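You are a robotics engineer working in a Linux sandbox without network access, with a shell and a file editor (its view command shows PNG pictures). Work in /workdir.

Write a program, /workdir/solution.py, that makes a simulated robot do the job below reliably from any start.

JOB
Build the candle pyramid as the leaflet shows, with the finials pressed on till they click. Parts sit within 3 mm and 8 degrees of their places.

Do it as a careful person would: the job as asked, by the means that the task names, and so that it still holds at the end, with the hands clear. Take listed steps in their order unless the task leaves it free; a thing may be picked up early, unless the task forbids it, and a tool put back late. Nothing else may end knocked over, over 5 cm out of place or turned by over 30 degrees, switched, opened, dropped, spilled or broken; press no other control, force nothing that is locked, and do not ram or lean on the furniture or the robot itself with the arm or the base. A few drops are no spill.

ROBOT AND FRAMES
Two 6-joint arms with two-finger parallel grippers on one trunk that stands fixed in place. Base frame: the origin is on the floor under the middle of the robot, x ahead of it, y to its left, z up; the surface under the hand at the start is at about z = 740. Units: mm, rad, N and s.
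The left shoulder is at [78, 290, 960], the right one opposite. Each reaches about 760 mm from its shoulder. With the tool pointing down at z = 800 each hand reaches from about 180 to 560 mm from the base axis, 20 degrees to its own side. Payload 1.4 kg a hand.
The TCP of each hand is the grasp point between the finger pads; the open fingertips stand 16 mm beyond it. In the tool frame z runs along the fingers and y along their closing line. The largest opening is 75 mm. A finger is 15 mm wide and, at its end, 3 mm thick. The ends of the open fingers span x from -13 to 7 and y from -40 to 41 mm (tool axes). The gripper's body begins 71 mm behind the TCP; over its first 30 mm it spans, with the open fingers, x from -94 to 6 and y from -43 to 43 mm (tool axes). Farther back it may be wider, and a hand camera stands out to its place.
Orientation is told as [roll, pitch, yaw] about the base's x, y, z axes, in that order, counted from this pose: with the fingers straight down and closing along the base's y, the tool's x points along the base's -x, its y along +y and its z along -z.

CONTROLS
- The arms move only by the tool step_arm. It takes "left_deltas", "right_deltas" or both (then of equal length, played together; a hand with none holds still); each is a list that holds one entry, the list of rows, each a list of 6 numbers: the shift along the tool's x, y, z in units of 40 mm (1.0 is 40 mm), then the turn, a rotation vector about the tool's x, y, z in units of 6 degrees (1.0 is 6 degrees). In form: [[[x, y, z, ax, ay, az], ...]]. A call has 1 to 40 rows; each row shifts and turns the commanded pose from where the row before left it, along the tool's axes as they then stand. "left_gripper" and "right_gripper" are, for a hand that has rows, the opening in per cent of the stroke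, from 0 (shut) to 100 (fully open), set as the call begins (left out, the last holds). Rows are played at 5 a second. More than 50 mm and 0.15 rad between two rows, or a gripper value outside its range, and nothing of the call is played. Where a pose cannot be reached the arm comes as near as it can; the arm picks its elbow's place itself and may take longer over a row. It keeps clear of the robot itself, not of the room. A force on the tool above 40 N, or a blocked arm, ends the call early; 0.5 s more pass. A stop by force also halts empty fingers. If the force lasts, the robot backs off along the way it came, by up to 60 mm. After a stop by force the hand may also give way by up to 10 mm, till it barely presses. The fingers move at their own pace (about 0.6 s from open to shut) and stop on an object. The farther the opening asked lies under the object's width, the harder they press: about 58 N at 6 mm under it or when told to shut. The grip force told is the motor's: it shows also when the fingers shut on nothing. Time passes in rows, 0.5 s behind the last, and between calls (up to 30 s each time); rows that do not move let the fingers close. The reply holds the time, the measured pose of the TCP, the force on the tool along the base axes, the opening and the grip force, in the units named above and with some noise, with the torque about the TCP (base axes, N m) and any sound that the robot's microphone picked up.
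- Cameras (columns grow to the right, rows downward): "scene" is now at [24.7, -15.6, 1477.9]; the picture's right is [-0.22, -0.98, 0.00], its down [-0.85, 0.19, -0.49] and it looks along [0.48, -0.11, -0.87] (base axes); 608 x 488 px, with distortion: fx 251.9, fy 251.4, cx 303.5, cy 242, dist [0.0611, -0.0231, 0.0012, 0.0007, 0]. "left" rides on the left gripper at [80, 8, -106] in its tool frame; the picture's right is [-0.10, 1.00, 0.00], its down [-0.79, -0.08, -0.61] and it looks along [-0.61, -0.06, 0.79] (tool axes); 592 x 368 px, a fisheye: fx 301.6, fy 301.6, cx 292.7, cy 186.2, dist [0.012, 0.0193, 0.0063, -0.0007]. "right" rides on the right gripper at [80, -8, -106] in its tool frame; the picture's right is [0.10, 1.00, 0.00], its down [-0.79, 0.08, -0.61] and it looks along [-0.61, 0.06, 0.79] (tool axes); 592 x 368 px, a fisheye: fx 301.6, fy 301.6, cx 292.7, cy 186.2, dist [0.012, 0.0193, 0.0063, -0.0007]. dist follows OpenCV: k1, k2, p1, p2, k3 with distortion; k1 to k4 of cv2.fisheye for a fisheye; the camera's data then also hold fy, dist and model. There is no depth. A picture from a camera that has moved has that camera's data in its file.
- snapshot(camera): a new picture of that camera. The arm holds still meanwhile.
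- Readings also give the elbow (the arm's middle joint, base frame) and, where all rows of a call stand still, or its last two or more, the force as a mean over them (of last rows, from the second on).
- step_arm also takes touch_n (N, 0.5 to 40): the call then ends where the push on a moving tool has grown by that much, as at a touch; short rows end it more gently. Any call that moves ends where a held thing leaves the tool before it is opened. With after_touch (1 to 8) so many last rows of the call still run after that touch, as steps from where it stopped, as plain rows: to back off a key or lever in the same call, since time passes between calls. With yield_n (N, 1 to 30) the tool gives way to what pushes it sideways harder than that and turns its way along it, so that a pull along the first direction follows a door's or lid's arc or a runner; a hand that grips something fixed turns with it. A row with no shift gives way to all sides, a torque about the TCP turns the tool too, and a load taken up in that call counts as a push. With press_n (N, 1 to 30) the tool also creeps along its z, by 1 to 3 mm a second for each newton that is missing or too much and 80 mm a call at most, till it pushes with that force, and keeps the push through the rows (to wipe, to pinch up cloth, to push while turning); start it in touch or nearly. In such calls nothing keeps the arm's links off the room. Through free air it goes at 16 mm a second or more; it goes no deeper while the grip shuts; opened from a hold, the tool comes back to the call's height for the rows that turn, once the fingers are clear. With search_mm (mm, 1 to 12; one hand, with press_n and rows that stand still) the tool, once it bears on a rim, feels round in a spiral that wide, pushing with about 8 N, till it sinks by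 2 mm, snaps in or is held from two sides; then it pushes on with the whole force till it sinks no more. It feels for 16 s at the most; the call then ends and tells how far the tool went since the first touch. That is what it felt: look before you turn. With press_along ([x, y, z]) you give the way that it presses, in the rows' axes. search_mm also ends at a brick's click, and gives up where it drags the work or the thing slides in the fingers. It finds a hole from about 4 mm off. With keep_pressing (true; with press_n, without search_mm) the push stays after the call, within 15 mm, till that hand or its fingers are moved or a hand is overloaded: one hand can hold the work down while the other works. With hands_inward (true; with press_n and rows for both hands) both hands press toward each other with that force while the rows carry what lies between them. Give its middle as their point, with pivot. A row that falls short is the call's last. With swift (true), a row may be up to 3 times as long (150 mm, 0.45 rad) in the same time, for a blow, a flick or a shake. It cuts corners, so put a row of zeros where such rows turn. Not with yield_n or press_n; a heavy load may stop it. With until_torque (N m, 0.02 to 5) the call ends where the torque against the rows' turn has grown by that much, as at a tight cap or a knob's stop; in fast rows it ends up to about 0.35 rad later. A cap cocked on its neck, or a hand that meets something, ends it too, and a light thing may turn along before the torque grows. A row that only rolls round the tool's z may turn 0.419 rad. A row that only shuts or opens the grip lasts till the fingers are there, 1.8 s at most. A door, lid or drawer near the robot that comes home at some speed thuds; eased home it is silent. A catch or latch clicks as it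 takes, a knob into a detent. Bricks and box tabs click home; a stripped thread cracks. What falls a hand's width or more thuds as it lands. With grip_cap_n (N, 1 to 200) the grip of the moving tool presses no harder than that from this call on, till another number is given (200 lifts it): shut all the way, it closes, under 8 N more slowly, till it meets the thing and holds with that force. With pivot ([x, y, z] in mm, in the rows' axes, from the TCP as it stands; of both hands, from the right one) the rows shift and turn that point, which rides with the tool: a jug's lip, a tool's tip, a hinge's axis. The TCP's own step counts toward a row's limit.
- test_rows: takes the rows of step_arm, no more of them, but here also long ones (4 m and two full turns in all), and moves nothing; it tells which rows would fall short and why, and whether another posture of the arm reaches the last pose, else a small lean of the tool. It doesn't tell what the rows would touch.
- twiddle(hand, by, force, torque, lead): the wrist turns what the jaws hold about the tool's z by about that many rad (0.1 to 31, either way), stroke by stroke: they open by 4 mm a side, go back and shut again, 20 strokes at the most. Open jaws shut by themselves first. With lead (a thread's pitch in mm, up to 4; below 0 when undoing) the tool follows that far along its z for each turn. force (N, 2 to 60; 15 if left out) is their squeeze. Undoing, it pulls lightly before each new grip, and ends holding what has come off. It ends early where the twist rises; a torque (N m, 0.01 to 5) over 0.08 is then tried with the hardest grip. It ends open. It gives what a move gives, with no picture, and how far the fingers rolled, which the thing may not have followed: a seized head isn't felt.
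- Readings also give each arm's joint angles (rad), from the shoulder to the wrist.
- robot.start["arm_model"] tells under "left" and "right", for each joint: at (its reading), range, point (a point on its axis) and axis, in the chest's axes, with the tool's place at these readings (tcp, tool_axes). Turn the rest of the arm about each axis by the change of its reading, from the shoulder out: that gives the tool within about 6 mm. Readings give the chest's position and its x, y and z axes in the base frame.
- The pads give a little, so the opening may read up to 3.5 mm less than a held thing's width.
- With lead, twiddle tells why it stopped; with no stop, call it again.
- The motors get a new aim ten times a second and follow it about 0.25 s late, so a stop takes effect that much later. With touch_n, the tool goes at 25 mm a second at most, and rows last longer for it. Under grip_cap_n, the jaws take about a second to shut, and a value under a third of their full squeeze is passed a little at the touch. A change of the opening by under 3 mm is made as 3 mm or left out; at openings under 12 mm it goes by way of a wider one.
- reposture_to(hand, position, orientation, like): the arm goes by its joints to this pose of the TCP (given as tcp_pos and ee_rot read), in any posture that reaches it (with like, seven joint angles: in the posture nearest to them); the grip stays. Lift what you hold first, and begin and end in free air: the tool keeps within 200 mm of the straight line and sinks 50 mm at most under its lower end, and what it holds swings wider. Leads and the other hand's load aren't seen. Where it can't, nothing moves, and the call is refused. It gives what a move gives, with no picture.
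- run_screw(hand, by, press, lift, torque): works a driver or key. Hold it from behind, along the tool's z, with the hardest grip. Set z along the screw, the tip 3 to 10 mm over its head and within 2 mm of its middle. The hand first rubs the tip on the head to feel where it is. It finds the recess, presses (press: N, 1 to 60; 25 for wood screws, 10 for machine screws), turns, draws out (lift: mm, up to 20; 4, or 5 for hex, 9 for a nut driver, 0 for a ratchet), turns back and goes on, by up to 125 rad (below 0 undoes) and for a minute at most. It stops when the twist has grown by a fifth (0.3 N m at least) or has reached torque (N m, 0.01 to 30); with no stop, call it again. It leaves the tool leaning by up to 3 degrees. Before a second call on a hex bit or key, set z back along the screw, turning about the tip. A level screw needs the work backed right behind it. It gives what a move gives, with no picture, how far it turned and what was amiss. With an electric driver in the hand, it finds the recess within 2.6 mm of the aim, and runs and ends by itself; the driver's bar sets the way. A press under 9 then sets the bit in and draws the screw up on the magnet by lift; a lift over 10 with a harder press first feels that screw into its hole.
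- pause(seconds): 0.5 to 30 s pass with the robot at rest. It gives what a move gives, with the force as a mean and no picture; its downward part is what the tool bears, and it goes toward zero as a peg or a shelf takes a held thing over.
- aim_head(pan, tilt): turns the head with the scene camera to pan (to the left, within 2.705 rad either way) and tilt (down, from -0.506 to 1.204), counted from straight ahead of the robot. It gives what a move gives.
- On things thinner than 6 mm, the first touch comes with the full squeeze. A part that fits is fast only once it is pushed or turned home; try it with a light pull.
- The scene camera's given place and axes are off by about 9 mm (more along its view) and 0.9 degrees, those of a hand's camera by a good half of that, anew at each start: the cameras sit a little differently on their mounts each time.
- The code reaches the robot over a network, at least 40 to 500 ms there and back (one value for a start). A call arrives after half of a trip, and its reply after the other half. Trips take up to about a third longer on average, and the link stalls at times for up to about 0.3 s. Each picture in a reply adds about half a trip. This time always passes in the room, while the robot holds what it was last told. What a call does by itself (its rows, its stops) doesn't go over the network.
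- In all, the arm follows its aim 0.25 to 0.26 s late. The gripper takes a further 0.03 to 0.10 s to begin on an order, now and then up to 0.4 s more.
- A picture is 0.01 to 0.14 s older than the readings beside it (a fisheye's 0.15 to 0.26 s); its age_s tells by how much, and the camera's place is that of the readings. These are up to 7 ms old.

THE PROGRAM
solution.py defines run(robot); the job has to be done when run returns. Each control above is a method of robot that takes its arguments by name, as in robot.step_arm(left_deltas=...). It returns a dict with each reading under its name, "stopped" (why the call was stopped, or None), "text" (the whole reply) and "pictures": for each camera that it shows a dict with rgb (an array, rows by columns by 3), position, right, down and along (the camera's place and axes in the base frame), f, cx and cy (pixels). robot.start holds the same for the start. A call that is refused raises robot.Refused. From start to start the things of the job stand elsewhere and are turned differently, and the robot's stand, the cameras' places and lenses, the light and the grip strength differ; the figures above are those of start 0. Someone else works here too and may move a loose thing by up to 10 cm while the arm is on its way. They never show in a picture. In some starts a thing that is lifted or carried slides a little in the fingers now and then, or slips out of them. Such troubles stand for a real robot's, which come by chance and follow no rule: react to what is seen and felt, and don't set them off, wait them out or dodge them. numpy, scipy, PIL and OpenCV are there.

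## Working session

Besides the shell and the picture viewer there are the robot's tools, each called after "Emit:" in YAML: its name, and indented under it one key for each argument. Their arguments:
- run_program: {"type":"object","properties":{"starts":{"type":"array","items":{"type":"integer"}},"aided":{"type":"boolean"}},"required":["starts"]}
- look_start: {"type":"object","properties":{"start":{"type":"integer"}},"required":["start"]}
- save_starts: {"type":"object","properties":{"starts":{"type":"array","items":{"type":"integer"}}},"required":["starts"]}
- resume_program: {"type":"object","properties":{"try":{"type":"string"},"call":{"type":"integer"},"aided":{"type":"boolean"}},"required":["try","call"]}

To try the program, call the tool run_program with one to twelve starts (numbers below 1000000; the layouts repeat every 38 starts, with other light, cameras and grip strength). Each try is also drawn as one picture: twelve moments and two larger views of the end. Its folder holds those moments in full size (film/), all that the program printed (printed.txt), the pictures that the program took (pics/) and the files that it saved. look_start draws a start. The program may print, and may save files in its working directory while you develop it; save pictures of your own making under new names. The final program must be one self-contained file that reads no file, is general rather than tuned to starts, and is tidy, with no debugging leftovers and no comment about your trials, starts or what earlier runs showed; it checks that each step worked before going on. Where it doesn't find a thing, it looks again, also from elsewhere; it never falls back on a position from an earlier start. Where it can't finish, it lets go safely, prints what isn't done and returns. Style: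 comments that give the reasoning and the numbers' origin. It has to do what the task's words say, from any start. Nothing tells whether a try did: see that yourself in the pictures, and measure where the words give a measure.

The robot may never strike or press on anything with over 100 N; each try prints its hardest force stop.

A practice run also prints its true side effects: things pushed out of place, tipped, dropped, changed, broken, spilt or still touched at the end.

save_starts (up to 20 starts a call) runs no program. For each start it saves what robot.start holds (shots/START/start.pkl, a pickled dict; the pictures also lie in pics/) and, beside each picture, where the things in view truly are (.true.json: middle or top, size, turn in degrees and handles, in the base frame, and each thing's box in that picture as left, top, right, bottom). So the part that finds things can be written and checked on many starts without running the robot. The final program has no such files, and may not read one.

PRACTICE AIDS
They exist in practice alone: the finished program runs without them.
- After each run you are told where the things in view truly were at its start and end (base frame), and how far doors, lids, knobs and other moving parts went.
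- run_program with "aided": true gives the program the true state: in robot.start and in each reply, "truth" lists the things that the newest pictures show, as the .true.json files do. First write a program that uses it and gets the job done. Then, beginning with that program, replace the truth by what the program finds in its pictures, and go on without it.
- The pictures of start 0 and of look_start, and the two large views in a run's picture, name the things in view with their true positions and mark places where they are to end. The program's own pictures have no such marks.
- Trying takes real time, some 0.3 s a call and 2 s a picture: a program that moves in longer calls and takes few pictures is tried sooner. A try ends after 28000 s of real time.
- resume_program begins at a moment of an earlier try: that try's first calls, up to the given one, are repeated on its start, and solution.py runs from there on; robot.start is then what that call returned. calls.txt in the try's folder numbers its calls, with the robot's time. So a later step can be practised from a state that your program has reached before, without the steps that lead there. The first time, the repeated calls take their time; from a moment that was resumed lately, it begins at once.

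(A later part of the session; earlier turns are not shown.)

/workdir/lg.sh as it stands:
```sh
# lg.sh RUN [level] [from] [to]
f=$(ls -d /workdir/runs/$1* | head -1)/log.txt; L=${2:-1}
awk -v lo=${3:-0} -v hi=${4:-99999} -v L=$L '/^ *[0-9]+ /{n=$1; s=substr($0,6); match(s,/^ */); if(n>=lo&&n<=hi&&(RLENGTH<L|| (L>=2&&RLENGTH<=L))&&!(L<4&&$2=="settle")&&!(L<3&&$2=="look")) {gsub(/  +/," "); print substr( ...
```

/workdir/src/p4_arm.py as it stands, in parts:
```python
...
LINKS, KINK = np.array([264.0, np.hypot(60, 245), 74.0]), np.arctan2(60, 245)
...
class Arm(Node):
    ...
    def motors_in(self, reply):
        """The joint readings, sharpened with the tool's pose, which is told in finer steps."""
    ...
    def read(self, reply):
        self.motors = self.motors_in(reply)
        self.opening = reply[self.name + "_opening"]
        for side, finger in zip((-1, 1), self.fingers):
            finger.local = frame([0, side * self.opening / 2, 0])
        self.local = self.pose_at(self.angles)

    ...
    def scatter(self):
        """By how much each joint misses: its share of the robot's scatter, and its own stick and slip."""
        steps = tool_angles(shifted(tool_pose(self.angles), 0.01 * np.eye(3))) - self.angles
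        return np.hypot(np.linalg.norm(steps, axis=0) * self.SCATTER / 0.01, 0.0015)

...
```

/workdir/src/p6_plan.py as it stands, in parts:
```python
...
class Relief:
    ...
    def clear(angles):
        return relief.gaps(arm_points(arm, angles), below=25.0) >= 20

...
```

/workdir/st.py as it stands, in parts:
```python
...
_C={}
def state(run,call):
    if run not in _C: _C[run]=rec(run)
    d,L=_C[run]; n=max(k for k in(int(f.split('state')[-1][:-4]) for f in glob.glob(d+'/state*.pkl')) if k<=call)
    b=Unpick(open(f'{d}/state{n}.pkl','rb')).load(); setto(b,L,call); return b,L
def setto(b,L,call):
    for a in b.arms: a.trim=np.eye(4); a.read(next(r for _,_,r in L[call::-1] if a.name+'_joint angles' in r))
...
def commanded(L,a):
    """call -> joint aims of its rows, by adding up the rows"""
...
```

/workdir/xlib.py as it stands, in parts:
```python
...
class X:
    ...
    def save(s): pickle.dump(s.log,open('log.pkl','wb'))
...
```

Emit:
run_program:
  starts: [39,41,51,54,56,66,5,7,25,31]
  aided: true

```text
start 39: the program ran to its end; ended at 2474 s after 1029 calls; force stops 0; side effects: none; picture: runs/035_start39/film.png
truly, at the start (base frame, mm): pyramid base middle [552.0, -26.0, 755.0], turned -90.0 degrees; maple turntable middle [474.0, -269.0, 753.0], turned 90.0 degrees; cherry crown middle [618.0, -219.0, 752.0], turned 85.0 degrees; fan shaft middle [377.0, -217.0, 825.0], turned -85.0 degrees; vane wheel middle [602.0, 182.0, 763.0], turned -94.0 degrees; maple pillar middle [394.0, 243.0, 822.0], turned -91.0 degrees; turned tree middle [683.0, -15.0, 767.0], turned 53.0 degrees; red candle middle [340.0, 245.0, 780.0], turned -91.0 degrees; maple pillar middle [393.0, 195.0, 822.0], turned -91.0 degrees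; turned tree middle [350.0, -307.0, 767.0], turned -83.0 degrees; red candle middle [339.0, 197.0, 780.0], turned -91.0 degrees; maple pillar middle [392.0, 147.0, 822.0], turned -91.0 degrees; turned tree middle [318.0, -177.0, 767.0], turned 82.0 degrees; red candle middle [338.0, 149.0, 780.0], turned -91.0 degrees; maple pillar middle [391.0, 99.0, 822.0], turned -91.0 degrees; turned tree middle [584.0, -345.0, 767.0], turned -38.0 degrees
truly, at the end (base frame, mm): pyramid base middle [552.0, -32.0, 755.0], turned -54.0 degrees; maple turntable middle [552.0, -31.0, 776.0], turned 125.0 degrees; cherry crown middle [552.0, -31.0, 883.0], turned 126.0 degrees; fan shaft middle [552.0, -31.0, 851.0], turned -71.0 degrees; vane wheel middle [552.0, -31.0, 941.0], turned -114.0 degrees; maple pillar middle [495.0, -23.0, 819.0], turned -113.0 degrees; turned tree middle [528.0, -49.0, 791.0], turned 37.0 degrees; red candle middle [617.0, 15.0, 796.0], turned -106.0 degrees; maple pillar middle [561.0, 26.0, 818.0], turned -106.0 degrees; turned tree middle [534.0, -7.0, 791.0], turned -150.0 degrees; red candle middle [487.0, -80.0, 796.0], turned -123.0 degrees; maple pillar middle [544.0, -89.0, 818.0], turned -119.0 degrees; turned tree middle [569.0, -56.0, 791.0], turned 109.0 degrees; red candle middle [505.0, 32.0, 796.0], turned -66.0 degrees; maple pillar middle [609.0, -40.0, 818.0], turned -115.0 degrees; turned tree middle [576.0, -14.0, 791.0], turned -3.0 degrees

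start 41: the program ran to its end; ended at 2637 s after 1228 calls; force stops 0; side effects: none; picture: runs/035_start41/film.png
truly, at the start (base frame, mm): pyramid base middle [445.0, -40.0, 755.0], turned -90.0 degrees; maple turntable middle [343.0, -306.0, 753.0], turned -110.0 degrees; cherry crown middle [547.0, -244.0, 752.0], turned -93.0 degrees; fan shaft middle [258.0, -184.0, 825.0], turned -90.0 degrees; vane wheel middle [502.0, 185.0, 763.0], turned -86.0 degrees; maple pillar middle [295.0, 264.0, 822.0], turned -74.0 degrees; turned tree middle [312.0, -92.0, 767.0], turned 33.0 degrees; red candle middle [244.0, 249.0, 780.0], turned -74.0 degrees; maple pillar middle [309.0, 218.0, 822.0], turned -74.0 degrees; turned tree middle [308.0, 14.0, 767.0], turned -172.0 degrees; red candle middle [257.0, 203.0, 780.0], turned -74.0 degrees; maple pillar middle [322.0, 171.0, 822.0], turned -74.0 degrees; turned tree middle [201.0, -186.0, 767.0], turned 133.0 degrees; red candle middle [270.0, 157.0, 780.0], turned -74.0 degrees; maple pillar middle [335.0, 125.0, 822.0], turned -74.0 degrees; turned tree middle [387.0, -208.0, 767.0], turned 112.0 degrees
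truly, at the end (base frame, mm): pyramid base middle [434.0, -47.0, 755.0], turned -93.0 degrees; maple turntable middle [434.0, -47.0, 776.0], turned -92.0 degrees; cherry crown middle [435.0, -47.0, 882.0], turned -3.0 degrees; fan shaft middle [258.0, -184.0, 825.0], turned -90.0 degrees; vane wheel middle [502.0, 185.0, 763.0], turned -86.0 degrees; maple pillar middle [391.0, -86.0, 818.0], turned -85.0 degrees; turned tree middle [435.0, -17.0, 791.0], turned -3.0 degrees; red candle middle [355.0, -43.0, 796.0], turned -138.0 degrees; maple pillar middle [396.0, -4.0, 818.0], turned -99.0 degrees; turned tree middle [433.0, -77.0, 791.0], turned -142.0 degrees; red candle middle [431.0, -126.0, 796.0], turned -104.0 degrees; maple pillar middle [473.0, -90.0, 818.0], turned -172.0 degrees; turned tree middle [404.0, -46.0, 791.0], turned -13.0 degrees; red candle middle [439.0, 33.0, 796.0], turned -47.0 degrees; maple pillar middle [478.0, -8.0, 818.0], turned -91.0 degrees; turned tree middle [464.0, -48.0, 791.0], turned 90.0 degrees
Trouble: the pillar does not go in.
Trouble: the finial lies otherwise than it seemed.
Trouble: no part for this step can be got at.
Trouble: no part for this step can be got at.
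Trouble: the right arm stopped: a row fell short.
Trouble: the right arm stopped: a row fell short.
Trouble: the right arm stopped: a row fell short.
Trouble: the finial is not where it was expected.

start 51: the program ran to its end; ended at 2278 s after 1212 calls; force stops 0; side effects: none; picture: runs/035_start51/film.png
truly, at the start (base frame, mm): pyramid base middle [598.0, 112.0, 755.0], turned -76.0 degrees; maple turntable middle [434.0, -141.0, 753.0], turned -98.0 degrees; cherry crown middle [580.0, -94.0, 752.0], turned -90.0 degrees; fan shaft middle [358.0, -34.0, 825.0], turned -90.0 degrees; vane wheel middle [584.0, 336.0, 763.0], turned 86.0 degrees; maple pillar middle [400.0, 417.0, 822.0], turned -92.0 degrees; turned tree middle [416.0, 17.0, 767.0], turned -10.0 degrees; red candle middle [346.0, 418.0, 780.0], turned -92.0 degrees; maple pillar middle [399.0, 369.0, 822.0], turned -92.0 degrees; turned tree middle [302.0, -25.0, 767.0], turned 106.0 degrees; red candle middle [345.0, 371.0, 780.0], turned -92.0 degrees; maple pillar middle [397.0, 321.0, 822.0], turned -92.0 degrees; turned tree middle [298.0, 81.0, 749.0], turned 52.0 degrees; red candle middle [343.0, 323.0, 780.0], turned -92.0 degrees; maple pillar middle [396.0, 273.0, 822.0], turned -92.0 degrees; turned tree middle [587.0, -194.0, 767.0], turned 126.0 degrees
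truly, at the end (base frame, mm): pyramid base middle [566.0, 83.0, 755.0], turned -55.0 degrees; maple turntable middle [566.0, 84.0, 776.0], turned -142.0 degrees; cherry crown middle [566.0, 83.0, 882.0], turned -55.0 degrees; vane wheel middle [567.0, 83.0, 941.0], turned 60.0 degrees; red candle middle [521.0, 149.0, 796.0], turned -142.0 degrees; maple pillar middle [556.0, 26.0, 818.0], turned -116.0 degrees; red candle middle [501.0, 38.0, 796.0], turned -136.0 degrees; maple pillar middle [509.0, 94.0, 818.0], turned -129.0 degrees; turned tree middle [543.0, 65.0, 791.0], turned 49.0 degrees; red candle middle [613.0, 18.0, 796.0], turned -91.0 degrees; maple pillar middle [577.0, 141.0, 818.0], turned -95.0 degrees; turned tree middle [548.0, 108.0, 791.0], turned 165.0 degrees; walnut finial middle [577.0, 141.0, 895.0], turned -142.0 degrees; walnut finial middle [509.0, 94.0, 895.0], turned -155.0 degrees; felt dauber middle [360.0, 478.0, 767.0], turned -90.0 degrees; turned lid middle [358.0, 555.0, 756.0], turned -90.0 degrees
Trouble: the finial is not where it was expected.

start 54: the program ran to its end; ended at 2335 s after 1167 calls; force stops 0; side effects: none; picture: runs/035_start54/film.png
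truly, at the start (base frame, mm): pyramid base middle [531.0, -95.0, 755.0], turned -98.0 degrees; maple turntable middle [385.0, -335.0, 753.0], turned -90.0 degrees; cherry crown middle [542.0, -322.0, 752.0], turned 128.0 degrees; fan shaft middle [317.0, -244.0, 825.0], turned -88.0 degrees; vane wheel middle [526.0, 135.0, 763.0], turned -89.0 degrees; maple pillar middle [365.0, 177.0, 822.0], turned -100.0 degrees; turned tree middle [288.0, -2.0, 755.0], turned -111.0 degrees; red candle middle [312.0, 187.0, 780.0], turned -100.0 degrees; maple pillar middle [356.0, 130.0, 822.0], turned -100.0 degrees; turned tree middle [272.0, -339.0, 749.0], turned -156.0 degrees; red candle middle [303.0, 140.0, 780.0], turned -100.0 degrees; maple pillar middle [347.0, 83.0, 822.0], turned -100.0 degrees; turned tree middle [263.0, -169.0, 767.0], turned 91.0 degrees; red candle middle [294.0, 92.0, 780.0], turned -100.0 degrees; maple pillar middle [339.0, 35.0, 822.0], turned -100.0 degrees; turned tree middle [382.0, -242.0, 767.0], turned 139.0 degrees
truly, at the end (base frame, mm): pyramid base middle [503.0, -88.0, 755.0], turned -116.0 degrees; maple turntable middle [503.0, -88.0, 776.0], turned -25.0 degrees; cherry crown middle [503.0, -89.0, 883.0], turned 63.0 degrees; fan shaft middle [503.0, -88.0, 851.0], turned -116.0 degrees; vane wheel middle [502.0, -88.0, 941.0], turned -117.0 degrees; maple pillar middle [449.0, -107.0, 818.0], turned -119.0 degrees; turned tree middle [490.0, -115.0, 791.0], turned -126.0 degrees; red candle middle [468.0, -159.0, 796.0], turned -107.0 degrees; maple pillar middle [485.0, -33.0, 819.0], turned -119.0 degrees; turned tree middle [476.0, -75.0, 791.0], turned -159.0 degrees; red candle middle [575.0, -123.0, 796.0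], turned -86.0 degrees; maple pillar middle [522.0, -143.0, 818.0], turned -127.0 degrees; turned tree middle [530.0, -101.0, 791.0], turned 127.0 degrees; red candle middle [540.0, -17.0, 796.0], turned -112.0 degrees; maple pillar middle [559.0, -70.0, 818.0], turned -119.0 degrees; red candle middle [432.0, -52.0, 796.0], turned -158.0 degrees
Trouble: the candle has slid in the fingers.
Trouble: the crown lies otherwise than it seemed.

start 56: the program ran to its end; ended at 2423 s after 1246 calls; force stops 0; side effects: none; picture: runs/035_start56/film.png
truly, at the start (base frame, mm): pyramid base middle [436.0, -54.0, 755.0], turned -90.0 degrees; maple turntable middle [351.0, -222.0, 753.0], turned 86.0 degrees; cherry crown middle [485.0, -240.0, 752.0], turned -90.0 degrees; fan shaft middle [258.0, -184.0, 825.0], turned -90.0 degrees; vane wheel middle [500.0, 186.0, 763.0], turned -90.0 degrees; maple pillar middle [328.0, 230.0, 822.0], turned -93.0 degrees; turned tree middle [573.0, 58.0, 767.0], turned -89.0 degrees; red candle middle [274.0, 234.0, 780.0], turned -93.0 degrees; maple pillar middle [325.0, 183.0, 822.0], turned -93.0 degrees; turned tree middle [220.0, -216.0, 767.0], turned -99.0 degrees; red candle middle [271.0, 186.0, 780.0], turned -93.0 degrees; maple pillar middle [323.0, 135.0, 822.0], turned -93.0 degrees; turned tree middle [270.0, -221.0, 767.0], turned 77.0 degrees; red candle middle [269.0, 138.0, 780.0], turned -93.0 degrees; maple pillar middle [320.0, 87.0, 822.0], turned -93.0 degrees; turned tree middle [378.0, -329.0, 767.0], turned -3.0 degrees
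truly, at the end (base frame, mm): pyramid base middle [434.0, -53.0, 755.0], turned -90.0 degrees; maple turntable middle [434.0, -53.0, 776.0], turned 92.0 degrees; cherry crown middle [433.0, -53.0, 882.0], turned -90.0 degrees; fan shaft middle [434.0, -53.0, 851.0], turned -58.0 degrees; vane wheel middle [434.0, -53.0, 941.0], turned -122.0 degrees; maple pillar middle [393.0, -94.0, 818.0], turned -98.0 degrees; turned tree middle [434.0, -83.0, 791.0], turned -116.0 degrees; red candle middle [354.0, -53.0, 796.0], turned -143.0 degrees; maple pillar middle [393.0, -12.0, 818.0], turned -110.0 degrees; turned tree middle [403.0, -54.0, 791.0], turned -168.0 degrees; red candle middle [435.0, -132.0, 796.0], turned -111.0 degrees; maple pillar middle [475.0, -12.0, 818.0], turned -114.0 degrees; turned tree middle [433.0, -23.0, 791.0], turned 36.0 degrees; red candle middle [434.0, 27.0, 796.0], turned -63.0 degrees; maple pillar middle [475.0, -93.0, 818.0], turned -123.0 degrees; turned tree middle [464.0, -52.0, 791.0], turned 9.0 degrees
Trouble: the finial lies otherwise than it seemed.
Trouble: the finial lies otherwise than it seemed.
Trouble: the finial is not where it was expected.
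Trouble: the finial is not where it was expected.

start 66: the program ran to its end; ended at 3485 s after 1495 calls; force stops 0; side effects: none; picture: runs/035_start66/film.png
truly, at the start (base frame, mm): pyramid base middle [534.0, -49.0, 755.0], turned -85.0 degrees; maple turntable middle [392.0, -274.0, 753.0], turned -85.0 degrees; cherry crown middle [571.0, -268.0, 752.0], turned 56.0 degrees; fan shaft middle [308.0, -184.0, 825.0], turned -90.0 degrees; vane wheel middle [524.0, 169.0, 763.0], turned -81.0 degrees; maple pillar middle [362.0, 227.0, 822.0], turned -90.0 degrees; turned tree middle [257.0, 109.0, 767.0], turned 63.0 degrees; red candle middle [308.0, 227.0, 780.0], turned -90.0 degrees; maple pillar middle [362.0, 179.0, 822.0], turned -90.0 degrees; turned tree middle [363.0, 34.0, 749.0], turned 117.0 degrees; red candle middle [308.0, 179.0, 780.0], turned -90.0 degrees; maple pillar middle [362.0, 131.0, 822.0], turned -90.0 degrees; turned tree middle [427.0, 33.0, 749.0], turned 129.0 degrees; red candle middle [308.0, 131.0, 780.0], turned -90.0 degrees; maple pillar middle [362.0, 83.0, 822.0], turned -90.0 degrees; turned tree middle [271.0, -5.0, 767.0], turned -175.0 degrees
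truly, at the end (base frame, mm): pyramid base middle [493.0, -84.0, 755.0], turned -47.0 degrees; maple turntable middle [493.0, -84.0, 776.0], turned -50.0 degrees; cherry crown middle [493.0, -84.0, 883.0], turned 42.0 degrees; fan shaft middle [493.0, -84.0, 851.0], turned -121.0 degrees; vane wheel middle [493.0, -84.0, 941.0], turned -97.0 degrees; maple pillar middle [435.0, -82.0, 818.0], turned -114.0 degrees; turned tree middle [498.0, -63.0, 782.0], turned 126.0 degrees; red candle middle [435.0, -138.0, 796.0], turned -127.0 degrees; maple pillar middle [491.0, -142.0, 818.0], turned -126.0 degrees; turned tree middle [470.0, -104.0, 791.0], turned 169.0 degrees; red candle middle [440.0, -25.0, 796.0], turned -170.0 degrees; maple pillar middle [495.0, -26.0, 818.0], turned -104.0 degrees; turned tree middle [474.0, -61.0, 791.0], turned 96.0 degrees; red candle middle [552.0, -30.0, 796.0], turned -68.0 degrees; maple pillar middle [551.0, -86.0, 818.0], turned -112.0 degrees; turned tree middle [512.0, -107.0, 791.0], turned 31.0 degrees
Trouble: the tree is not where it was expected.
Trouble: the finial has slid in the fingers.
Trouble: the vane wheel does not come to sit.
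Trouble: the vane wheel does not come to sit.

start 5: the program ran to its end; ended at 2582 s after 1360 calls; force stops 0; side effects: none; picture: runs/035_start5/film.png
truly, at the start (base frame, mm): pyramid base middle [445.0, 110.0, 755.0], turned -90.0 degrees; maple turntable middle [335.0, -128.0, 753.0], turned -88.0 degrees; cherry crown middle [502.0, -107.0, 752.0], turned 89.0 degrees; fan shaft middle [258.0, -34.0, 825.0], turned -90.0 degrees; vane wheel middle [486.0, 333.0, 763.0], turned -98.0 degrees; maple pillar middle [336.0, 423.0, 822.0], turned -85.0 degrees; turned tree middle [320.0, 173.0, 767.0], turned -13.0 degrees; red candle middle [283.0, 419.0, 780.0], turned -85.0 degrees; maple pillar middle [341.0, 376.0, 822.0], turned -85.0 degrees; turned tree middle [216.0, 63.0, 767.0], turned 6.0 degrees; red candle middle [287.0, 371.0, 780.0], turned -85.0 degrees; maple pillar middle [345.0, 328.0, 822.0], turned -85.0 degrees; turned tree middle [206.0, 293.0, 767.0], turned -73.0 degrees; red candle middle [291.0, 323.0, 780.0], turned -85.0 degrees; maple pillar middle [349.0, 280.0, 822.0], turned -85.0 degrees; turned tree middle [219.0, 129.0, 767.0], turned 66.0 degrees
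truly, at the end (base frame, mm): pyramid base middle [443.0, 108.0, 755.0], turned -91.0 degrees; maple turntable middle [443.0, 108.0, 776.0], turned 1.0 degrees; cherry crown middle [443.0, 108.0, 883.0], turned 89.0 degrees; vane wheel middle [443.0, 108.0, 941.0], turned -132.0 degrees; maple pillar middle [403.0, 150.0, 819.0], turned -132.0 degrees; turned tree middle [413.0, 107.0, 791.0], turned 119.0 degrees; red candle middle [446.0, 187.0, 796.0], turned -125.0 degrees; maple pillar middle [401.0, 68.0, 818.0], turned -123.0 degrees; red candle middle [363.0, 110.0, 796.0], turned 174.0 degrees; red candle middle [441.0, 27.0, 796.0], turned -104.0 degrees; walnut finial middle [485.0, 148.0, 895.0], turned -111.0 degrees; walnut finial middle [401.0, 68.0, 895.0], turned -165.0 degrees; walnut finial middle [484.0, 66.0, 895.0], turned -154.0 degrees; walnut finial middle [403.0, 150.0, 895.0], turned -142.0 degrees; felt dauber middle [260.0, 478.0, 767.0], turned -90.0 degrees; cherry jam plug middle [305.0, -500.0, 762.0], turned -90.0 degrees
Trouble: the tree is not where it was expected.
Trouble: the right arm stopped: a row fell short.
Trouble: the left arm stopped: stopped in row 8 (left hand): the held thing left the tool; the commanded pose is now the measured one.
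Trouble: the crown has left the fingers.

start 7: the program ran to its end; ended at 2759 s after 1336 calls; force stops 0; side effects: none; picture: runs/035_start7/film.png
truly, at the start (base frame, mm): pyramid base middle [631.0, -42.0, 755.0], turned -86.0 degrees; maple turntable middle [488.0, -278.0, 753.0], turned -93.0 degrees; cherry crown middle [648.0, -273.0, 752.0], turned -96.0 degrees; fan shaft middle [408.0, -184.0, 825.0], turned -90.0 degrees; vane wheel middle [633.0, 165.0, 763.0], turned -91.0 degrees; maple pillar middle [481.0, 249.0, 822.0], turned -98.0 degrees; turned tree middle [352.0, -63.0, 767.0], turned 162.0 degrees; red candle middle [427.0, 257.0, 780.0], turned -98.0 degrees; maple pillar middle [474.0, 201.0, 822.0], turned -98.0 degrees; turned tree middle [374.0, -150.0, 767.0], turned 19.0 degrees; red candle middle [420.0, 209.0, 780.0], turned -98.0 degrees; maple pillar middle [467.0, 154.0, 822.0], turned -98.0 degrees; turned tree middle [501.0, -199.0, 767.0], turned 84.0 degrees; red candle middle [413.0, 162.0, 780.0], turned -98.0 degrees; maple pillar middle [460.0, 106.0, 822.0], turned -98.0 degrees; turned tree middle [500.0, -11.0, 767.0], turned 85.0 degrees
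truly, at the end (base frame, mm): pyramid base middle [609.0, -52.0, 755.0], turned -53.0 degrees; maple turntable middle [609.0, -52.0, 776.0], turned -52.0 degrees; cherry crown middle [608.0, -52.0, 882.0], turned -53.0 degrees; fan shaft middle [608.0, -52.0, 851.0], turned -89.0 degrees; vane wheel middle [607.0, -52.0, 941.0], turned -63.0 degrees; maple pillar middle [617.0, 5.0, 818.0], turned -120.0 degrees; turned tree middle [627.0, -76.0, 791.0], turned 115.0 degrees; maple pillar middle [551.0, -44.0, 818.0], turned -123.0 degrees; turned tree middle [585.0, -71.0, 791.0], turned 58.0 degrees; red candle middle [561.0, 12.0, 796.0], turned -112.0 degrees; maple pillar middle [600.0, -110.0, 818.0], turned -129.0 degrees; turned tree middle [590.0, -29.0, 791.0], turned 9.0 degrees; red candle middle [657.0, -116.0, 796.0], turned -91.0 degrees; maple pillar middle [666.0, -60.0, 818.0], turned -123.0 degrees; red candle middle [546.0, -101.0, 796.0], turned -37.0 degrees; walnut finial middle [617.0, 5.0, 895.0], turned -142.0 degrees
Trouble: the candle is not where it was expected.
Trouble: the left arm does not get to where it is sent.
Trouble: the left arm does not reach.
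Trouble: the left arm does not get to where it is sent.
Trouble: the left arm does not get to where it is sent.

start 25: the program ran to its end; ended at 2621 s after 1295 calls; force stops 1, the hardest at 65 N; side effects: py crown on the floor; picture: runs/035_start25/film.png
truly, at the start (base frame, mm): pyramid base middle [608.0, 8.0, 755.0], turned -89.0 degrees; maple turntable middle [576.0, -257.0, 753.0], turned -95.0 degrees; cherry crown middle [742.0, -218.0, 752.0], turned 107.0 degrees; fan shaft middle [408.0, -134.0, 825.0], turned -90.0 degrees; vane wheel middle [641.0, 220.0, 763.0], turned -84.0 degrees; maple pillar middle [504.0, 293.0, 822.0], turned -90.0 degrees; turned tree middle [376.0, 339.0, 767.0], turned 140.0 degrees; red candle middle [450.0, 294.0, 780.0], turned -90.0 degrees; maple pillar middle [504.0, 245.0, 822.0], turned -90.0 degrees; turned tree middle [353.0, 93.0, 767.0], turned 10.0 degrees; red candle middle [450.0, 246.0, 780.0], turned -90.0 degrees; maple pillar middle [504.0, 197.0, 822.0], turned -90.0 degrees; turned tree middle [460.0, 0.0, 767.0], turned 121.0 degrees; red candle middle [450.0, 198.0, 780.0], turned -90.0 degrees; maple pillar middle [503.0, 149.0, 822.0], turned -90.0 degrees; turned tree middle [446.0, -43.0, 767.0], turned 52.0 degrees
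truly, at the end (base frame, mm): pyramid base middle [574.0, -9.0, 755.0], turned -58.0 degrees; maple turntable middle [574.0, -9.0, 776.0], turned -101.0 degrees; cherry crown middle [289.0, -227.0, 12.0], turned -70.0 degrees; fan shaft middle [408.0, -134.0, 825.0], turned -90.0 degrees; vane wheel middle [641.0, 220.0, 763.0], turned -84.0 degrees; maple pillar middle [587.0, 47.0, 818.0], turned -136.0 degrees; red candle middle [532.0, 58.0, 796.0], turned -130.0 degrees; maple pillar middle [547.0, -61.0, 822.0], turned -136.0 degrees; turned tree middle [603.0, -15.0, 791.0], turned -48.0 degrees; red candle middle [506.0, -52.0, 796.0], turned -113.0 degrees; maple pillar middle [517.0, 4.0, 818.0], turned -125.0 degrees; turned tree middle [519.0, -27.0, 769.0], turned 62.0 degrees; red candle middle [620.0, -77.0, 798.0], turned -70.0 degrees; maple pillar middle [282.0, -376.0, 749.0], turned 41.0 degrees; turned tree middle [594.0, 9.0, 781.0], turned -160.0 degrees; red candle middle [642.0, 33.0, 796.0], turned -152.0 degrees
Trouble: the turntable is not where it was seen.
Trouble: the right arm does not get to where it is sent.
Trouble: the right arm does not get to where it is sent.
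Trouble: the base is not where it was expected.
Trouble: the right arm stopped: stopped in row 7 (right hand): the force on the tool passed its limit at 65 N (the readings are from after the stop); the commanded pose is now the measured one.
Trouble: the base is not where it was expected.
Trouble: the finial is not where it was expected.
Trouble: the finial is not where it was expected.

start 31: the program ran to its end; ended at 1505 s after 712 calls; force stops 0; side effects: none; picture: runs/035_start31/film.png
truly, at the start (base frame, mm): pyramid base middle [596.0, -109.0, 755.0], turned -90.0 degrees; maple turntable middle [475.0, -335.0, 753.0], turned -91.0 degrees; cherry crown middle [684.0, -319.0, 752.0], turned 116.0 degrees; fan shaft middle [408.0, -234.0, 825.0], turned -90.0 degrees; vane wheel middle [612.0, 110.0, 763.0], turned -95.0 degrees; maple pillar middle [454.0, 220.0, 822.0], turned -91.0 degrees; turned tree middle [354.0, -236.0, 767.0], turned 91.0 degrees; red candle middle [400.0, 222.0, 780.0], turned -91.0 degrees; maple pillar middle [452.0, 172.0, 822.0], turned -91.0 degrees; turned tree middle [370.0, -282.0, 767.0], turned 179.0 degrees; red candle middle [398.0, 174.0, 780.0], turned -91.0 degrees; maple pillar middle [451.0, 124.0, 822.0], turned -91.0 degrees; turned tree middle [471.0, -98.0, 767.0], turned -144.0 degrees; red candle middle [397.0, 126.0, 780.0], turned -91.0 degrees; maple pillar middle [450.0, 76.0, 822.0], turned -91.0 degrees; turned tree middle [558.0, -290.0, 767.0], turned -88.0 degrees
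truly, at the end (base frame, mm): pyramid base middle [666.0, -105.0, 755.0], turned -89.0 degrees; maple turntable middle [665.0, -105.0, 776.0], turned -88.0 degrees; cherry crown middle [684.0, -319.0, 752.0], turned 116.0 degrees; fan shaft middle [408.0, -234.0, 825.0], turned -90.0 degrees; vane wheel middle [612.0, 110.0, 763.0], turned -95.0 degrees; maple pillar middle [707.0, -146.0, 819.0], turned -111.0 degrees; turned tree middle [636.0, -106.0, 791.0], turned 44.0 degrees; red candle middle [395.0, 236.0, 780.0], turned -90.0 degrees; maple pillar middle [625.0, -147.0, 818.0], turned -147.0 degrees; turned tree middle [664.0, -75.0, 791.0], turned 134.0 degrees; red candle middle [395.0, 188.0, 780.0], turned -90.0 degrees; maple pillar middle [624.0, -65.0, 819.0], turned -53.0 degrees; turned tree middle [695.0, -104.0, 791.0], turned -152.0 degrees; red candle middle [395.0, 140.0, 780.0], turned -90.0 degrees; maple pillar middle [706.0, -64.0, 818.0], turned -62.0 degrees; turned tree middle [667.0, -135.0, 791.0], turned -79.0 degrees
Trouble: the base lies otherwise than it seemed.
Trouble: the tree does not go in.
Trouble: the right arm does not get to where it is sent.
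Trouble: the pillar lies otherwise than it seemed.
Trouble: the pillar is not where it was seen.
Trouble: the pillar is not where it was seen.
Trouble: no part for this step can be got at.
Trouble: no part for this step can be got at.
```

```bash
cd /workdir && tail -n 400 tmp/mem.txt | sort -k2 -n | tail -1; for r in 39 41 51 54 56 66 5 7 25 31; do echo -n "$r: "; grep -cE "DONE" runs/035_start$r/log.txt | tr '\n' ' '; grep -c "HEARD snap" runs/035_start$r/log.txt | tr '\n' ' '; grep "HEARD" runs/035_start$r/log.txt | grep -v "HEARD snap" | cut -c1-130 | sed 's/  */ /g' | tr '\n' ';'; echo; done; sed -i 's/ls -d \/workdir\/runs\/$1\* | head -1/ls -d \/workdir\/runs\/$1 /' lg.sh; grep -n "def rec" -A6 d2.py; bash lg.sh 035_start25 2 | grep -v CHECKP | tail -48 | cut -c1-130
```

```text
12:39:37 2355 1629 0.97
39: 1 4 
41: 1 3 1169 HEARD None None row 10: the arm would meet the robot's body; short by 7.0 mm and 0.0 rad);1174 HEARD None None row 13: the arm would meet the robot's body; short by 3.0 mm and 0.0 rad);1179 HEARD None None row 14: the arm would meet the robot's body; short by 10.0 mm and 0.0 rad);
51: 1 4 
54: 1 4 
56: 1 4  653 HEARD None None row 8: the arm would meet the robot's body; short by 4.0 mm and 0.017 rad);
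66: 1 4 
5: 1 4  174 HEARD None None row 2: the arm would meet the robot's body; short by 4.0 mm and 0.017 rad); 763 HEARD None stopped in row 8 (left hand): the held thing left the tool; the commanded pose is now the measured one;
7: 1 4 
25: 1 1 1080 HEARD pop None;1082 HEARD None stopped in row 7 (right hand): the force on the tool passed its limit at 65 N (the readings are from after the st;1163 HEARD thud None;1289 HEARD None stopped in row 4 (right hand): the arm was blocked (hand on something outside); the commanded pose is now the mea;
31: 1 0 
33:def rec(run):
34-    d=glob.glob(f'/workdir/runs/{run}')[0]; f=open(d+'/rec.pkl','rb'); L=[]
35-    try:
36-        while 1: L.append(pickle.load(f))
37-    except (EOFError,pickle.UnpicklingError): pass
38-    files=sorted(glob.glob(d+'/pics/*.png'),key=lambda f:int(f.split('/')[-1].split('_')[0])); by={c:iter([f for f in files if f.endswith(c+'.png')]) for c in('left','right','scene')}
39-    for n,k,r in L:
 625 pick [439.21 199.12 776.9 ] tilt 0 right 1.07 [ 0.66 0.56 -0.5 ]
 638 deliver SEAT [628.89 -78.28 793.44] 2.81 [ 0.24 0.83 -0.51]
 678 RESULT [-1.08 -0.09 0.04] 2.08
 680 FETCH candle for [518.68 36.42 760.92] cost 1.85
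 680 pick [440.57 295.64 776.72] tilt 0 left 0.89 [ 0.64 0. -0.77]
 694 deliver SEAT [518.72 36.44 793.77] 0.89 [ 0.58 -0.28 -0.77]
 731 RESULT [ 0.03 -0.31 -0.3 ] 0.76
 733 FETCH candle for [515.55 -74.7 760.72] cost 2.38
 733 pick [439.77 247.21 776.77] tilt 0 left 1.14 [ 0.86 0. -0.5 ]
 745 deliver SEAT [515.6 -74.68 793.57] 1.01 [ 0.85 -0.1 -0.52]
 784 RESULT [ 0.51 -0.36 0.12] 1.67
 786 FETCH crown for [575.92 -19.88 870.52] cost 4.23
 786 pick [ 729.42 -221.76 751.99] tilt 0 right 3.21 [ 0.76 0.09 -0.64]
 808 TROUBLE the right arm does not get to where it is sent
 810 FETCH crown for [575.92 -19.88 870.52] cost 8.37
 810 pick [ 730.3 -221.18 751.99] tilt 0 right 3.35 [ 0.76 0.09 -0.64]
 830 TROUBLE the right arm does not get to where it is sent
 832 FETCH crown for [575.92 -19.88 870.52] cost 12.23
 832 pick [ 731.25 -220.7 752. ] tilt 0 right 3.96 [ 0.73 0.23 -0.64]
 861 deliver SEAT [575.98 -19.91 883.02] 0.89 [ 0.57 0.53 -0.63]
 925 RESULT [-0.02 0.36 -1.02] 0.24
 926 FETCH finial for [632.14 -20.38 879.43] cost 5.68
 926 pick [ 488.44 -189.97 755.4 ] tilt 0 right 1.27 [ 0.67 0.24 -0.7 ]
 944 deliver SEAT [631.09 -19.77 894.77] 4.00 [ 0.65 0.27 -0.71]
1051 HEARD snap None
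1065 TROUBLE the base is not where it was expected
1068 deliver station [ 492. -256. 755.4] 0.83 [ 0.69 -0.01 -0.73]
1080 HEARD pop None
1082 HEARD None stopped in row 7 (right hand): the force on the tool passed its limit at 65 N (the readings are from after the sto
1082 TROUBLE the right arm stopped: stopped in row 7 (right hand): the force on the tool passed its limit at 65 N (the readings ar
1084 deliver station [376. 200. 755.4] 0.87 [ 0.35 0.59 -0.73]
1103 FETCH finial for [633.29 -18.88 879.28] cost 9.38
1103 pick [ 574.51 -171.44 748.42] tilt 95 right 7.12 [ 0.08 0.49 -0.87]
1117 deliver SEAT [633.35 -18.85 894.68] 2.38 [ 0.46 0.79 -0.4 ]
1140 TROUBLE the base is not where it was expected
1141 deliver station [ 412. -260. 748.43] 1.29 [-0.35 0.28 -0.89]
1163 HEARD thud None
1202 gone finial [ 413.6 -191.76 748.41] 0.13
1202 find finial 0.81/0.54@[394, -175, 748] 0.54/0.46@[517, 389, 748]
1202 FETCH finial for [629.67 -19.49 879.9 ] cost 3.63
1202 pick [ 408.97 -255.87 748.39] tilt 95 right 1.69 [-0.23 0.45 -0.87]
1218 deliver SEAT [629.75 -19.58 895.3 ] 4.36 [ 0.88 -0.28 -0.39]
1235 TROUBLE the finial is not where it was expected
1238 deliver SEAT [630.74 -19.21 895.17] 5.60 [ 0.28 0.89 -0.36]
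1289 HEARD None stopped in row 4 (right hand): the arm was blocked (hand on something outside); the commanded pose is now the meas
1295 TROUBLE the finial is not where it was expected
<run_path>.Trouble: the finial is not where it was expected
RuntimeError: stop
```

```bash
cd /workdir && awk '$2>1200{if(!s)s=$1; e=$1} END{print s,e}' <(tail -n 560 tmp/mem.txt); bash lg.sh 035_start25 3 944 1068 | sed 's/ arm \[.*//' | cut -c1-110 | awk '{printf "%s | ", $0} NR%2==0{print ""}' | tail -45
```

```text
11:56:15 12:53:53
 944 look 122 ba70 wi88 fi84 |  944 deliver SEAT [631.09 -19.77 894.77] 4.00 [ 0.65 0.27 -0.71] | 
 950 observer [-70.89 264.55 58.22] 0.40 295 105 |  953 look 123 ba64 cr65 pi69 fi83 | ba59 cr69 pi62 fi89 | 
 971 look 124 cr59 pi86 fi84 | ba60 cr70 pi58 fi85 |  971 miss [-0.33 0.49] h 5.38 [ 0.11 0.36 -0. ] | 
 972 dipped [-0.33 0.51 -2. ] |  974 look 125 cr49 fi79 | ba60 cr70 pi53 fi83 | 
 974 seen [-0.56 -0.66 -1.09] |  991 look 126 cr56 pi70 fi83 | ba61 cr69 pi63 fi96 | 
 991 miss [-2.26 0.65] h 4.47 [-0.84 1.77 0. ] | 1007 look 127 cr59 pi84 fi85 | ba59 cr69 pi58 fi65 | 
1007 miss [3.72 1.5 ] h 5.53 [ 0.03 -0.07 0. ] | 1010 look 128 cr53 pi61 fi83 | ba61 cr70 pi50 fi94 | 
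1010 miss [-0.57 -0.21] h 3.37 [-0.4 1.32 -0. ] | 1011 dipped [1.06 0.3 3.12] | 
1012 dipped [2.75 1.25 3.03] | 1014 look 129 cr57 pi81 fi82 | ba61 cr70 pi63 fi94 | 
1014 seen [2.17 0.73 3.41] | 1033 look 130 cr56 pi41 fi81 | ba60 cr70 pi55 fi40 | 
1033 miss [0.6 1. ] h 2.48 [-0.41 0.49 0. ] | 1049 look 131 ba56 cr57 fi80 | ba60 cr65 pi55 fi88 | 
1049 miss [-2.38 -0.94] h 0.66 [-0.13 -0.26 0. ] | 1051 HEARD snap None | 
1065 look 132 cr25 pi17 fi76 | ba33 cr41 pi37 fi68 | 1065 TROUBLE the base is not where it was expected | 
1068 deliver station [ 492. -256. 755.4] 0.83 [ 0.69 -0.01 -0.73] | <run_path>.Trouble: the finial is not where it was expected | 
RuntimeError: stop | 
```

```bash
cd /workdir && cat > tr.py <<'E'
"""tr.py RUN ARM FROM TO: per call, joint changes (mrad) and leads at the last moving row"""
import sys; A=sys.argv[1:]
exec(open('/workdir/st.py').read())
run,k,lo,hi=A[0],int(A[1]),int(A[2]),int(A[3]); b,L=state(run,lo); a=b.arms[k]; C=commanded(L,a); prev=None
print('leads',(a.leads.T*1000).round().astype(int).tolist(),'sense',a.sense)
f=lambda v:' '.join('%4d'%x for x in np.round(v*1000))
for i in range(lo,hi+1):
    if i in C:
        q=a.motors_in(L[i][2])
        if prev is None: print('q',q,'scatter',(setto(b,L,i),a.scatter()*1000)[1]); prev=q; p0=np.array(L[i][2][a.name+'_tcp_pos'])
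        print(i,'%2d'%len(C[i]),'dq',f(q-prev),'| lead',f(C[i][-2]-q),'| p',(np.array(L[i][2][a.name+'_tcp_pos'])-p0).round(1).tolist()); prev=q
E
python tr.py 035_start25 1 1015 1063 | awk 'NR<3||NR>18'; bash lg.sh 035_start25 4 953 1066 | grep settle
```

```text
leads [[-5, 3, -5, -32, -4, -7], [8, 26, 12, 26, 19, 18]] sense [ 1 -1 -1 -1 -1  1]
q [0.46 1.04 0.66 0.58 0.01 0.03] scatter [ 1.85  5.74 11.19  5.99  1.71  1.66]
1031  5 dq   -1   13   -6   26    0   -2 | lead   -2   40   -1  -10    4    2 | p [-3.8, -1.9, -8.6]
1034  5 dq    0   -4  -23   23    3    0 | lead   -2  -43   15  -27   13    0 | p [-4.2, -2.8, -0.3]
1035  5 dq   -1    9  -83    8    0    0 | lead   -1   43   76  -64    4    0 | p [5.2, 1.0, 26.4]
1036  6 dq    2  -26  152  -55   -1    2 | lead   -4  -49   31  -64  -26   10 | p [-5.6, -2.9, -9.6]
1037  5 dq    0   -1  -25    0    5    0 | lead   -3  -48   17  -63    9    1 | p [-1.9, -1.6, 0.6]
1038  6 dq   -2  -14   39  -12   -9    0 | lead  -18  -37   18  -55  -23    1 | p [-5.3, -2.7, -4.6]
1039  5 dq    0    0   -7    0    2    0 | lead   -3   47   -1  -62   12    1 | p [-4.1, -2.2, -1.7]
1040  5 dq    0    2   -2    0    0  -10 | lead   -3   50   -6   -7    2  -26 | p [-3.9, -2.4, -2.1]
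1041  5 dq    0    7  -44    5    0    0 | lead   -3   44   36   -9    2    1 | p [1.1, 0.3, 10.6]
1042  5 dq   -1   24  -23   31    0    0 | lead   -2   40   16   -8   13    1 | p [-1.0, -1.2, 0.4]
1043  5 dq   -1    8   -8   13    0    0 | lead   -2   43    0   -5    3    1 | p [-2.2, -2.2, -3.4]
1044  5 dq    0    1  -33   23    0    9 | lead   -3   -1   25  -22    2    9 | p [-2.1, -1.8, 5.5]
1045  5 dq    0    9   -3    1    0   -1 | lead   -3   52   -4   -1    3    1 | p [-2.0, -1.8, 1.0]
1046  5 dq    0   16  -29    8    0    0 | lead   -3   38   25   -6    3    0 | p [0.1, -0.8, 1.2]
1047  5 dq    0   14    4   16    0    0 | lead   -3   37   21   -2    3    0 | p [-3.5, -2.6, -11.2]
1050  5 dq    1   -1   14  -11    0    0 | lead   -4  -47    7  -55    3    0 | p [-3.6, -2.1, -14.3]
1051  6 dq    0   27  -25    9   -2    7 | lead  -19  106   32  102  -24    8 | p [-2.9, -1.5, -22.9]
1052  6 dq    0   -1    8  -17    1   -3 | lead  -20  111   23  123    2  -25 | p [-0.8, -1.0, -23.2]
1053  6 dq    0  -13   25  -11    0    2 | lead  -21  130   -2  138    3   -2 | p [-2.1, -1.4, -23.4]
1054  6 dq    0   -9   19  -12    0    0 | lead  -21  145  -21  155  -25    0 | p [-2.2, -1.8, -23.7]
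1055  7 dq    0   -1   -2    9    0   -2 | lead   -6  153  -19  152  -26    1 | p [-3.6, -2.6, -23.8]
1056  6 dq   -1   12  -22    8    0    0 | lead   -5  148    3  150    1    0 | p [-2.0, -2.4, -24.0]
1057  7 dq   -1    1   -2    6    0    0 | lead   -5  117    5  135    1    0 | p [-2.4, -3.5, -24.3]
1058  8 dq   -1  -39  -34   30   -2    0 | lead   -5  -20   39  -42  -16    0 | p [-1.8, -3.3, 9.1]
1059  5 dq    0   18   39  -59  -10    7 | lead   -6   97    0   22  -24   -7 | p [2.1, 0.9, -8.9]
1060  5 dq   -1   -2  -28   60    3    0 | lead   -5  -75   28   -9   10    0 | p [-4.1, -3.6, -5.1]
1061  6 dq    0    5   28  -68    0    5 | lead   -6   52    1   40    1   -5 | p [4.1, 0.3, -8.9]
1062  5 dq    1  -11  -32   72    0    0 | lead   -7  -69   32  -19    1    0 | p [-4.4, -2.9, 0.2]
1063  6 dq   -2    4   23  -31   -2   -2 | lead   -4   61    9    7    3  -23 | p [-1.8, -2.6, -7.0]
 955 settle 2 [-0.27 0.59 -1.71] [ 0.01 -0.09 -0.02]
 969 settle 13 [-0.21 -0.47 -1.4 ] [ 0. 0.86 -0.13]
 978 settle 3 [-1.34 -0.22 -0.83] [ 0.06 -0.41 0.12]
 989 settle 10 [-0.18 0.02 -0.76] [-0.24 -0.25 0.3 ]
1005 settle 13 [0.67 0.1 1.37] [-0.13 0.4 0.11]
1008 settle 1 [0.46 0.2 1.87] [-0.3 1.04 -0.11]
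1016 settle 1 [-0.26 0.71 1.15] [-0.08 0.68 -0.44]
1031 settle 13 [-5.05 -2.53 -9.07] [ 0.15 -0.3 0.01]
1047 settle 13 [-4.87 -2.3 -7.07] [-0.06 -0.22 0.13]
1063 settle 13 [ 3.54 1. -7.02] [ 1.02 -0.39 -0.29]
```

```bash
cd /workdir && cat > tmp/q2.py <<'E'
exec(open('/workdir/st.py').read())
R=[]
for n in (39,41,51,54,56,66,5,7,25,31):
    run='035_start%d'%n; b,L=state(run,100)
    for k,a in enumerate(b.arms):
        C=commanded(L,a); prev=None; last=None
        for i in sorted(C):
            q=a.motors_in(L[i][2]); c=np.array(C[i])
            if prev is not None and 4<len(c)<7 and np.ptp(c[:,2])<1e-3 and np.abs(c-prev).max()<.075 and np.ptp(c,axis=0).max()>.003:
                R.append([n,k,i,prev[2]-KINK,(q-prev)[2],c[0,2]-prev[2],c[-2,1]-c[-1,1],c[-2,3]-c[-1,3],c[-2,0]-c[-1,0],c[0,2]-last[2],(q-prev)[1],(q-prev)[3]])
            prev=q; last=c[-1]
    _C.clear()
R=np.array(R); np.save('/workdir/tmp/R.npy',R)
for lo,hi in zip([0,.4,.45,.5,.6,.7,.85,1,1.3],[.4,.45,.5,.6,.7,.85,1,1.3,3]):
    s=R[(R[:,3]>lo)&(R[:,3]<=hi)]
    if len(s): print(lo,hi,len(s),np.percentile(s[:,4]*1000,[2,10,25,50,75,90,98]).round(),sorted(set(s[:,0].astype(int).tolist())))
s=R[R[:,3]<.6]
for sh in(-1,0,1):
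  for w in(-1,0,1):
    t=s[(np.sign(s[:,6].round(2))==sh)&(np.sign(s[:,7].round(2))==w)]
    if len(t): print('shoulder',sh,'wrist',w,len(t),(t[:,4].mean()*1000).round(),(t[:,4].std()*1000).round())
E
python tmp/q2.py; grep -h "SCATTER\|scatter" -r a[3-6]*.py | head -5
```

```text
0 0.4 73 [-34. -25. -13.  -4.   0.   4.  16.] [7, 25]
0.4 0.45 21 [-40. -27.  -7.  -2.  -1.   0.   1.] [7, 25, 31, 51]
0.45 0.5 30 [-32. -14. -10.  -3.  -0.   1.   3.] [7, 25, 51]
0.5 0.6 70 [-29. -15.  -7.  -1.   0.  19.  36.] [7, 25, 31, 39, 51]
0.6 0.7 128 [-13.  -5.  -1.  -0.   1.   4.  26.] [5, 7, 25, 31, 39, 41, 51, 54, 56]
0.7 0.85 162 [-13.  -4.  -1.  -0.   1.   2.   7.] [5, 7, 25, 31, 39, 41, 51, 54, 56]
0.85 1 322 [-2. -1. -0.  0.  0.  1.  2.] [5, 7, 25, 31, 39, 41, 51, 54, 56, 66]
1 1.3 1320 [-1. -1. -0.  0.  0.  1.  2.] [5, 7, 25, 31, 39, 41, 51, 54, 56, 66]
1.3 3 1225 [-1. -1. -0.  0.  0.  1.  1.] [5, 7, 25, 31, 39, 41, 51, 54, 56, 66]
shoulder -1 wrist -1 16 5.0 22.0
shoulder -1 wrist 0 34 -4.0 11.0
shoulder -1 wrist 1 10 -10.0 10.0
shoulder 0 wrist -1 27 -2.0 4.0
shoulder 0 wrist 0 19 -1.0 6.0
shoulder 0 wrist 1 19 -10.0 11.0
shoulder 1 wrist -1 14 -12.0 25.0
shoulder 1 wrist 0 24 -7.0 12.0
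shoulder 1 wrist 1 31 -8.0 12.0
```

```bash
cd /workdir && bash lg.sh 035_start31 2 40 | grep -v "CHECKP\|RESULT\|find" | cut -c1-110 | head -48; echo; bash lg.sh 035_start41 2 | grep -v "CHECKP\|RESULT" | grep -A40 "FETCH crown" | tail -26 | cut -c1-120;  bash lg.sh 035_start41 2 | grep "CLEAR\|base move"
```

```text
 43 base move base [0. 0. 0.] -42.00 3.65 4.39
 48 TROUBLE the base lies otherwise than it seemed
 50 FETCH turntable for [662.22 -98.83 763.25] cost 2.53
 50 pick [ 479.22 -331.85 753.41] tilt 0 right 1.04 [ 0.76 0.14 -0.64]
 60 deliver SEAT [664.32 -98.34 776.67] 1.49 [ 0.75 0.17 -0.64]
 90 FETCH tree for [696.18 -97.24 764.06] cost 6.00
 90 pick [472.88 -93.99 767.2 ] tilt 0 right 1.20 [ 0.72 0.26 -0.64]
 102 deliver SEAT [696.42 -97.19 791.14] 3.71 [ 0.75 0.17 -0.64]
 150 FETCH tree for [ 669.28 -128.38 764.08] cost 5.25
 150 pick [ 562.59 -285.6 767.14] tilt 0 right 1.64 [ 0.59 0.49 -0.64]
 163 deliver SEAT [ 670.17 -128.28 791.18] 3.65 [ 0.62 0.46 -0.64]
 257 TROUBLE the tree does not go in
 261 deliver SEAT [ 673.25 -127.56 791.63] 8.11 [ 0.5 0.61 -0.61]
 295 FETCH tree for [665.67 -69.52 764.71] cost 6.16
 295 pick [ 374.33 -281.24 767.21] tilt 0 right 2.86 [ 0.63 0.53 -0.57]
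 309 deliver SEAT [666. -69.25 791.63] 4.17 [ 0.81 -0.08 -0.58]
 355 FETCH tree for [637.63 -99.34 765.07] cost 2.80
 355 pick [ 356.96 -234.68 767.18] tilt 0 right 1.49 [ 0.59 0.49 -0.64]
 373 deliver SEAT [ 636.56 -100.29 791.44] 2.02 [ 0.75 -0.1 -0.65]
 406 SPIN -1.26
 406 FETCH pillar for [ 709.56 -137.25 748.3 ] cost 2.56
 406 pick [450.56 81.41 822.49] tilt 0 right 1.18 [ 0.71 0.62 -0.35]
 428 TROUBLE the right arm does not get to where it is sent
 430 FETCH pillar for [ 709.56 -137.25 748.3 ] cost 2.93
 430 pick [451.63 177.33 822.67] tilt 1 right 1.56 [ 0.9 0.25 -0.35]
 447 TROUBLE the pillar lies otherwise than it seemed
 449 FETCH pillar for [ 709.56 -137.25 748.3 ] cost 3.17
 449 pick [450.74 85.25 822.49] tilt 1 right 1.48 [-0.03 0.93 -0.36]
 453 TROUBLE the pillar is not where it was seen
 486 gone pillar [450.61 129.89 822.36] 0.26
 486 FETCH pillar for [ 709.89 -137.93 748.18] cost 3.96
 486 pick [447.7 239.32 822.6 ] tilt 0 right 2.58 [ 0.82 0.45 -0.35]
 501 deliver SEAT [ 710.32 -138.1 817.68] 1.07 [ 0.92 0.19 -0.35]
 530 FETCH pillar for [707.88 -56.23 748.56] cost 4.50
 530 pick [442.95 159.72 823.5 ] tilt 13 right 2.89 [ 0.08 0.93 -0.36]
 538 TROUBLE the pillar is not where it was seen
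 573 FETCH pillar for [707.36 -55.67 748.41] cost 7.30
 573 pick [444.55 113.79 824.22] tilt 15 right 4.26 [ 0.97 -0.22 -0.03]
 584 deliver SEAT [707.84 -55.94 817.91] 1.09 [ 0.93 0.32 -0.19]
 615 FETCH pillar for [ 628.19 -140.96 748.53] cost 4.81
 615 pick [449.35 194.75 822.98] tilt 0 right 2.15 [ 0.35 0.68 -0.65]
 629 deliver SEAT [ 628.59 -141.26 818.03] 0.92 [ 0.73 0.16 -0.66]
 662 FETCH pillar for [626.27 -58.38 748.72] cost 2.96
 662 pick [443.04 159.7 824.52] tilt 13 left 1.33 [ 0.51 -0.81 -0.29]
 675 deliver SEAT [626.63 -58.67 818.21] 2.20 [ 0.83 -0.25 -0.49]
 710 FETCH candle for [748.82 -96.82 759.99] cost inf
 710 TROUBLE no part for this step can be got at
 712 FETCH candle for [748.82 -96.82 759.99] cost inf

1065 pick [312. 44. 748.43] tilt 95 left 2.29 [ 0.12 0.12 -0.98]
1069 TROUBLE the finial lies otherwise than it seemed
1071 FETCH finial for [387.46 -8.13 879.98] cost 7.44
1071 pick [304.56 37.44 748.42] tilt 95 right 2.72 [ 0.45 0.46 -0.76]
1084 deliver SEAT [386.24 -8.47 895.14] 2.17 [ 0.67 -0.46 -0.58]
1104 HEARD snap None
1111 FETCH finial for [386.57 -7.16 880.46] cost inf
1111 TROUBLE no part for this step can be got at
1113 FETCH finial for [386.57 -7.16 880.46] cost inf
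1113 TROUBLE no part for this step can be got at
1148 pick [388.08 -8.1 894.38] tilt 5 right 4.57 [ 0.38 0.18 -0.91]
1165 FETCH finial for [382.69 -90.81 880.34] cost 21.11
1165 pick [ 189.66 -111.99 748.51] tilt 95 right 8.86 [-0.17 0.01 -0.98]
1169 HEARD None None row 10: the arm would meet the robot's body; short by 7.0 mm and 0.0 rad)
1169 TROUBLE the right arm stopped: a row fell short
1171 FETCH finial for [382.69 -90.81 880.34] cost 25.10
1171 pick [ 189.66 -111.99 748.51] tilt 95 right 8.86 [-0.17 0.01 -0.98]
1174 HEARD None None row 13: the arm would meet the robot's body; short by 3.0 mm and 0.0 rad)
1174 TROUBLE the right arm stopped: a row fell short
1176 FETCH finial for [382.69 -90.81 880.34] cost 29.10
1176 pick [ 189.66 -111.99 748.51] tilt 95 right 8.86 [-0.17 0.01 -0.98]
1179 HEARD None None row 14: the arm would meet the robot's body; short by 10.0 mm and 0.0 rad)
1179 TROUBLE the right arm stopped: a row fell short
1218 FETCH finial for [383.68 -90.35 880.42] cost 31.66
1218 pick [ 189.98 -112.12 748.53] tilt 95 right 10.47 [-0.16 0.06 -0.98]
1228 TROUBLE the finial is not where it was expected
 43 CLEAR finial [303.81 -41.89 748.47] inf
```

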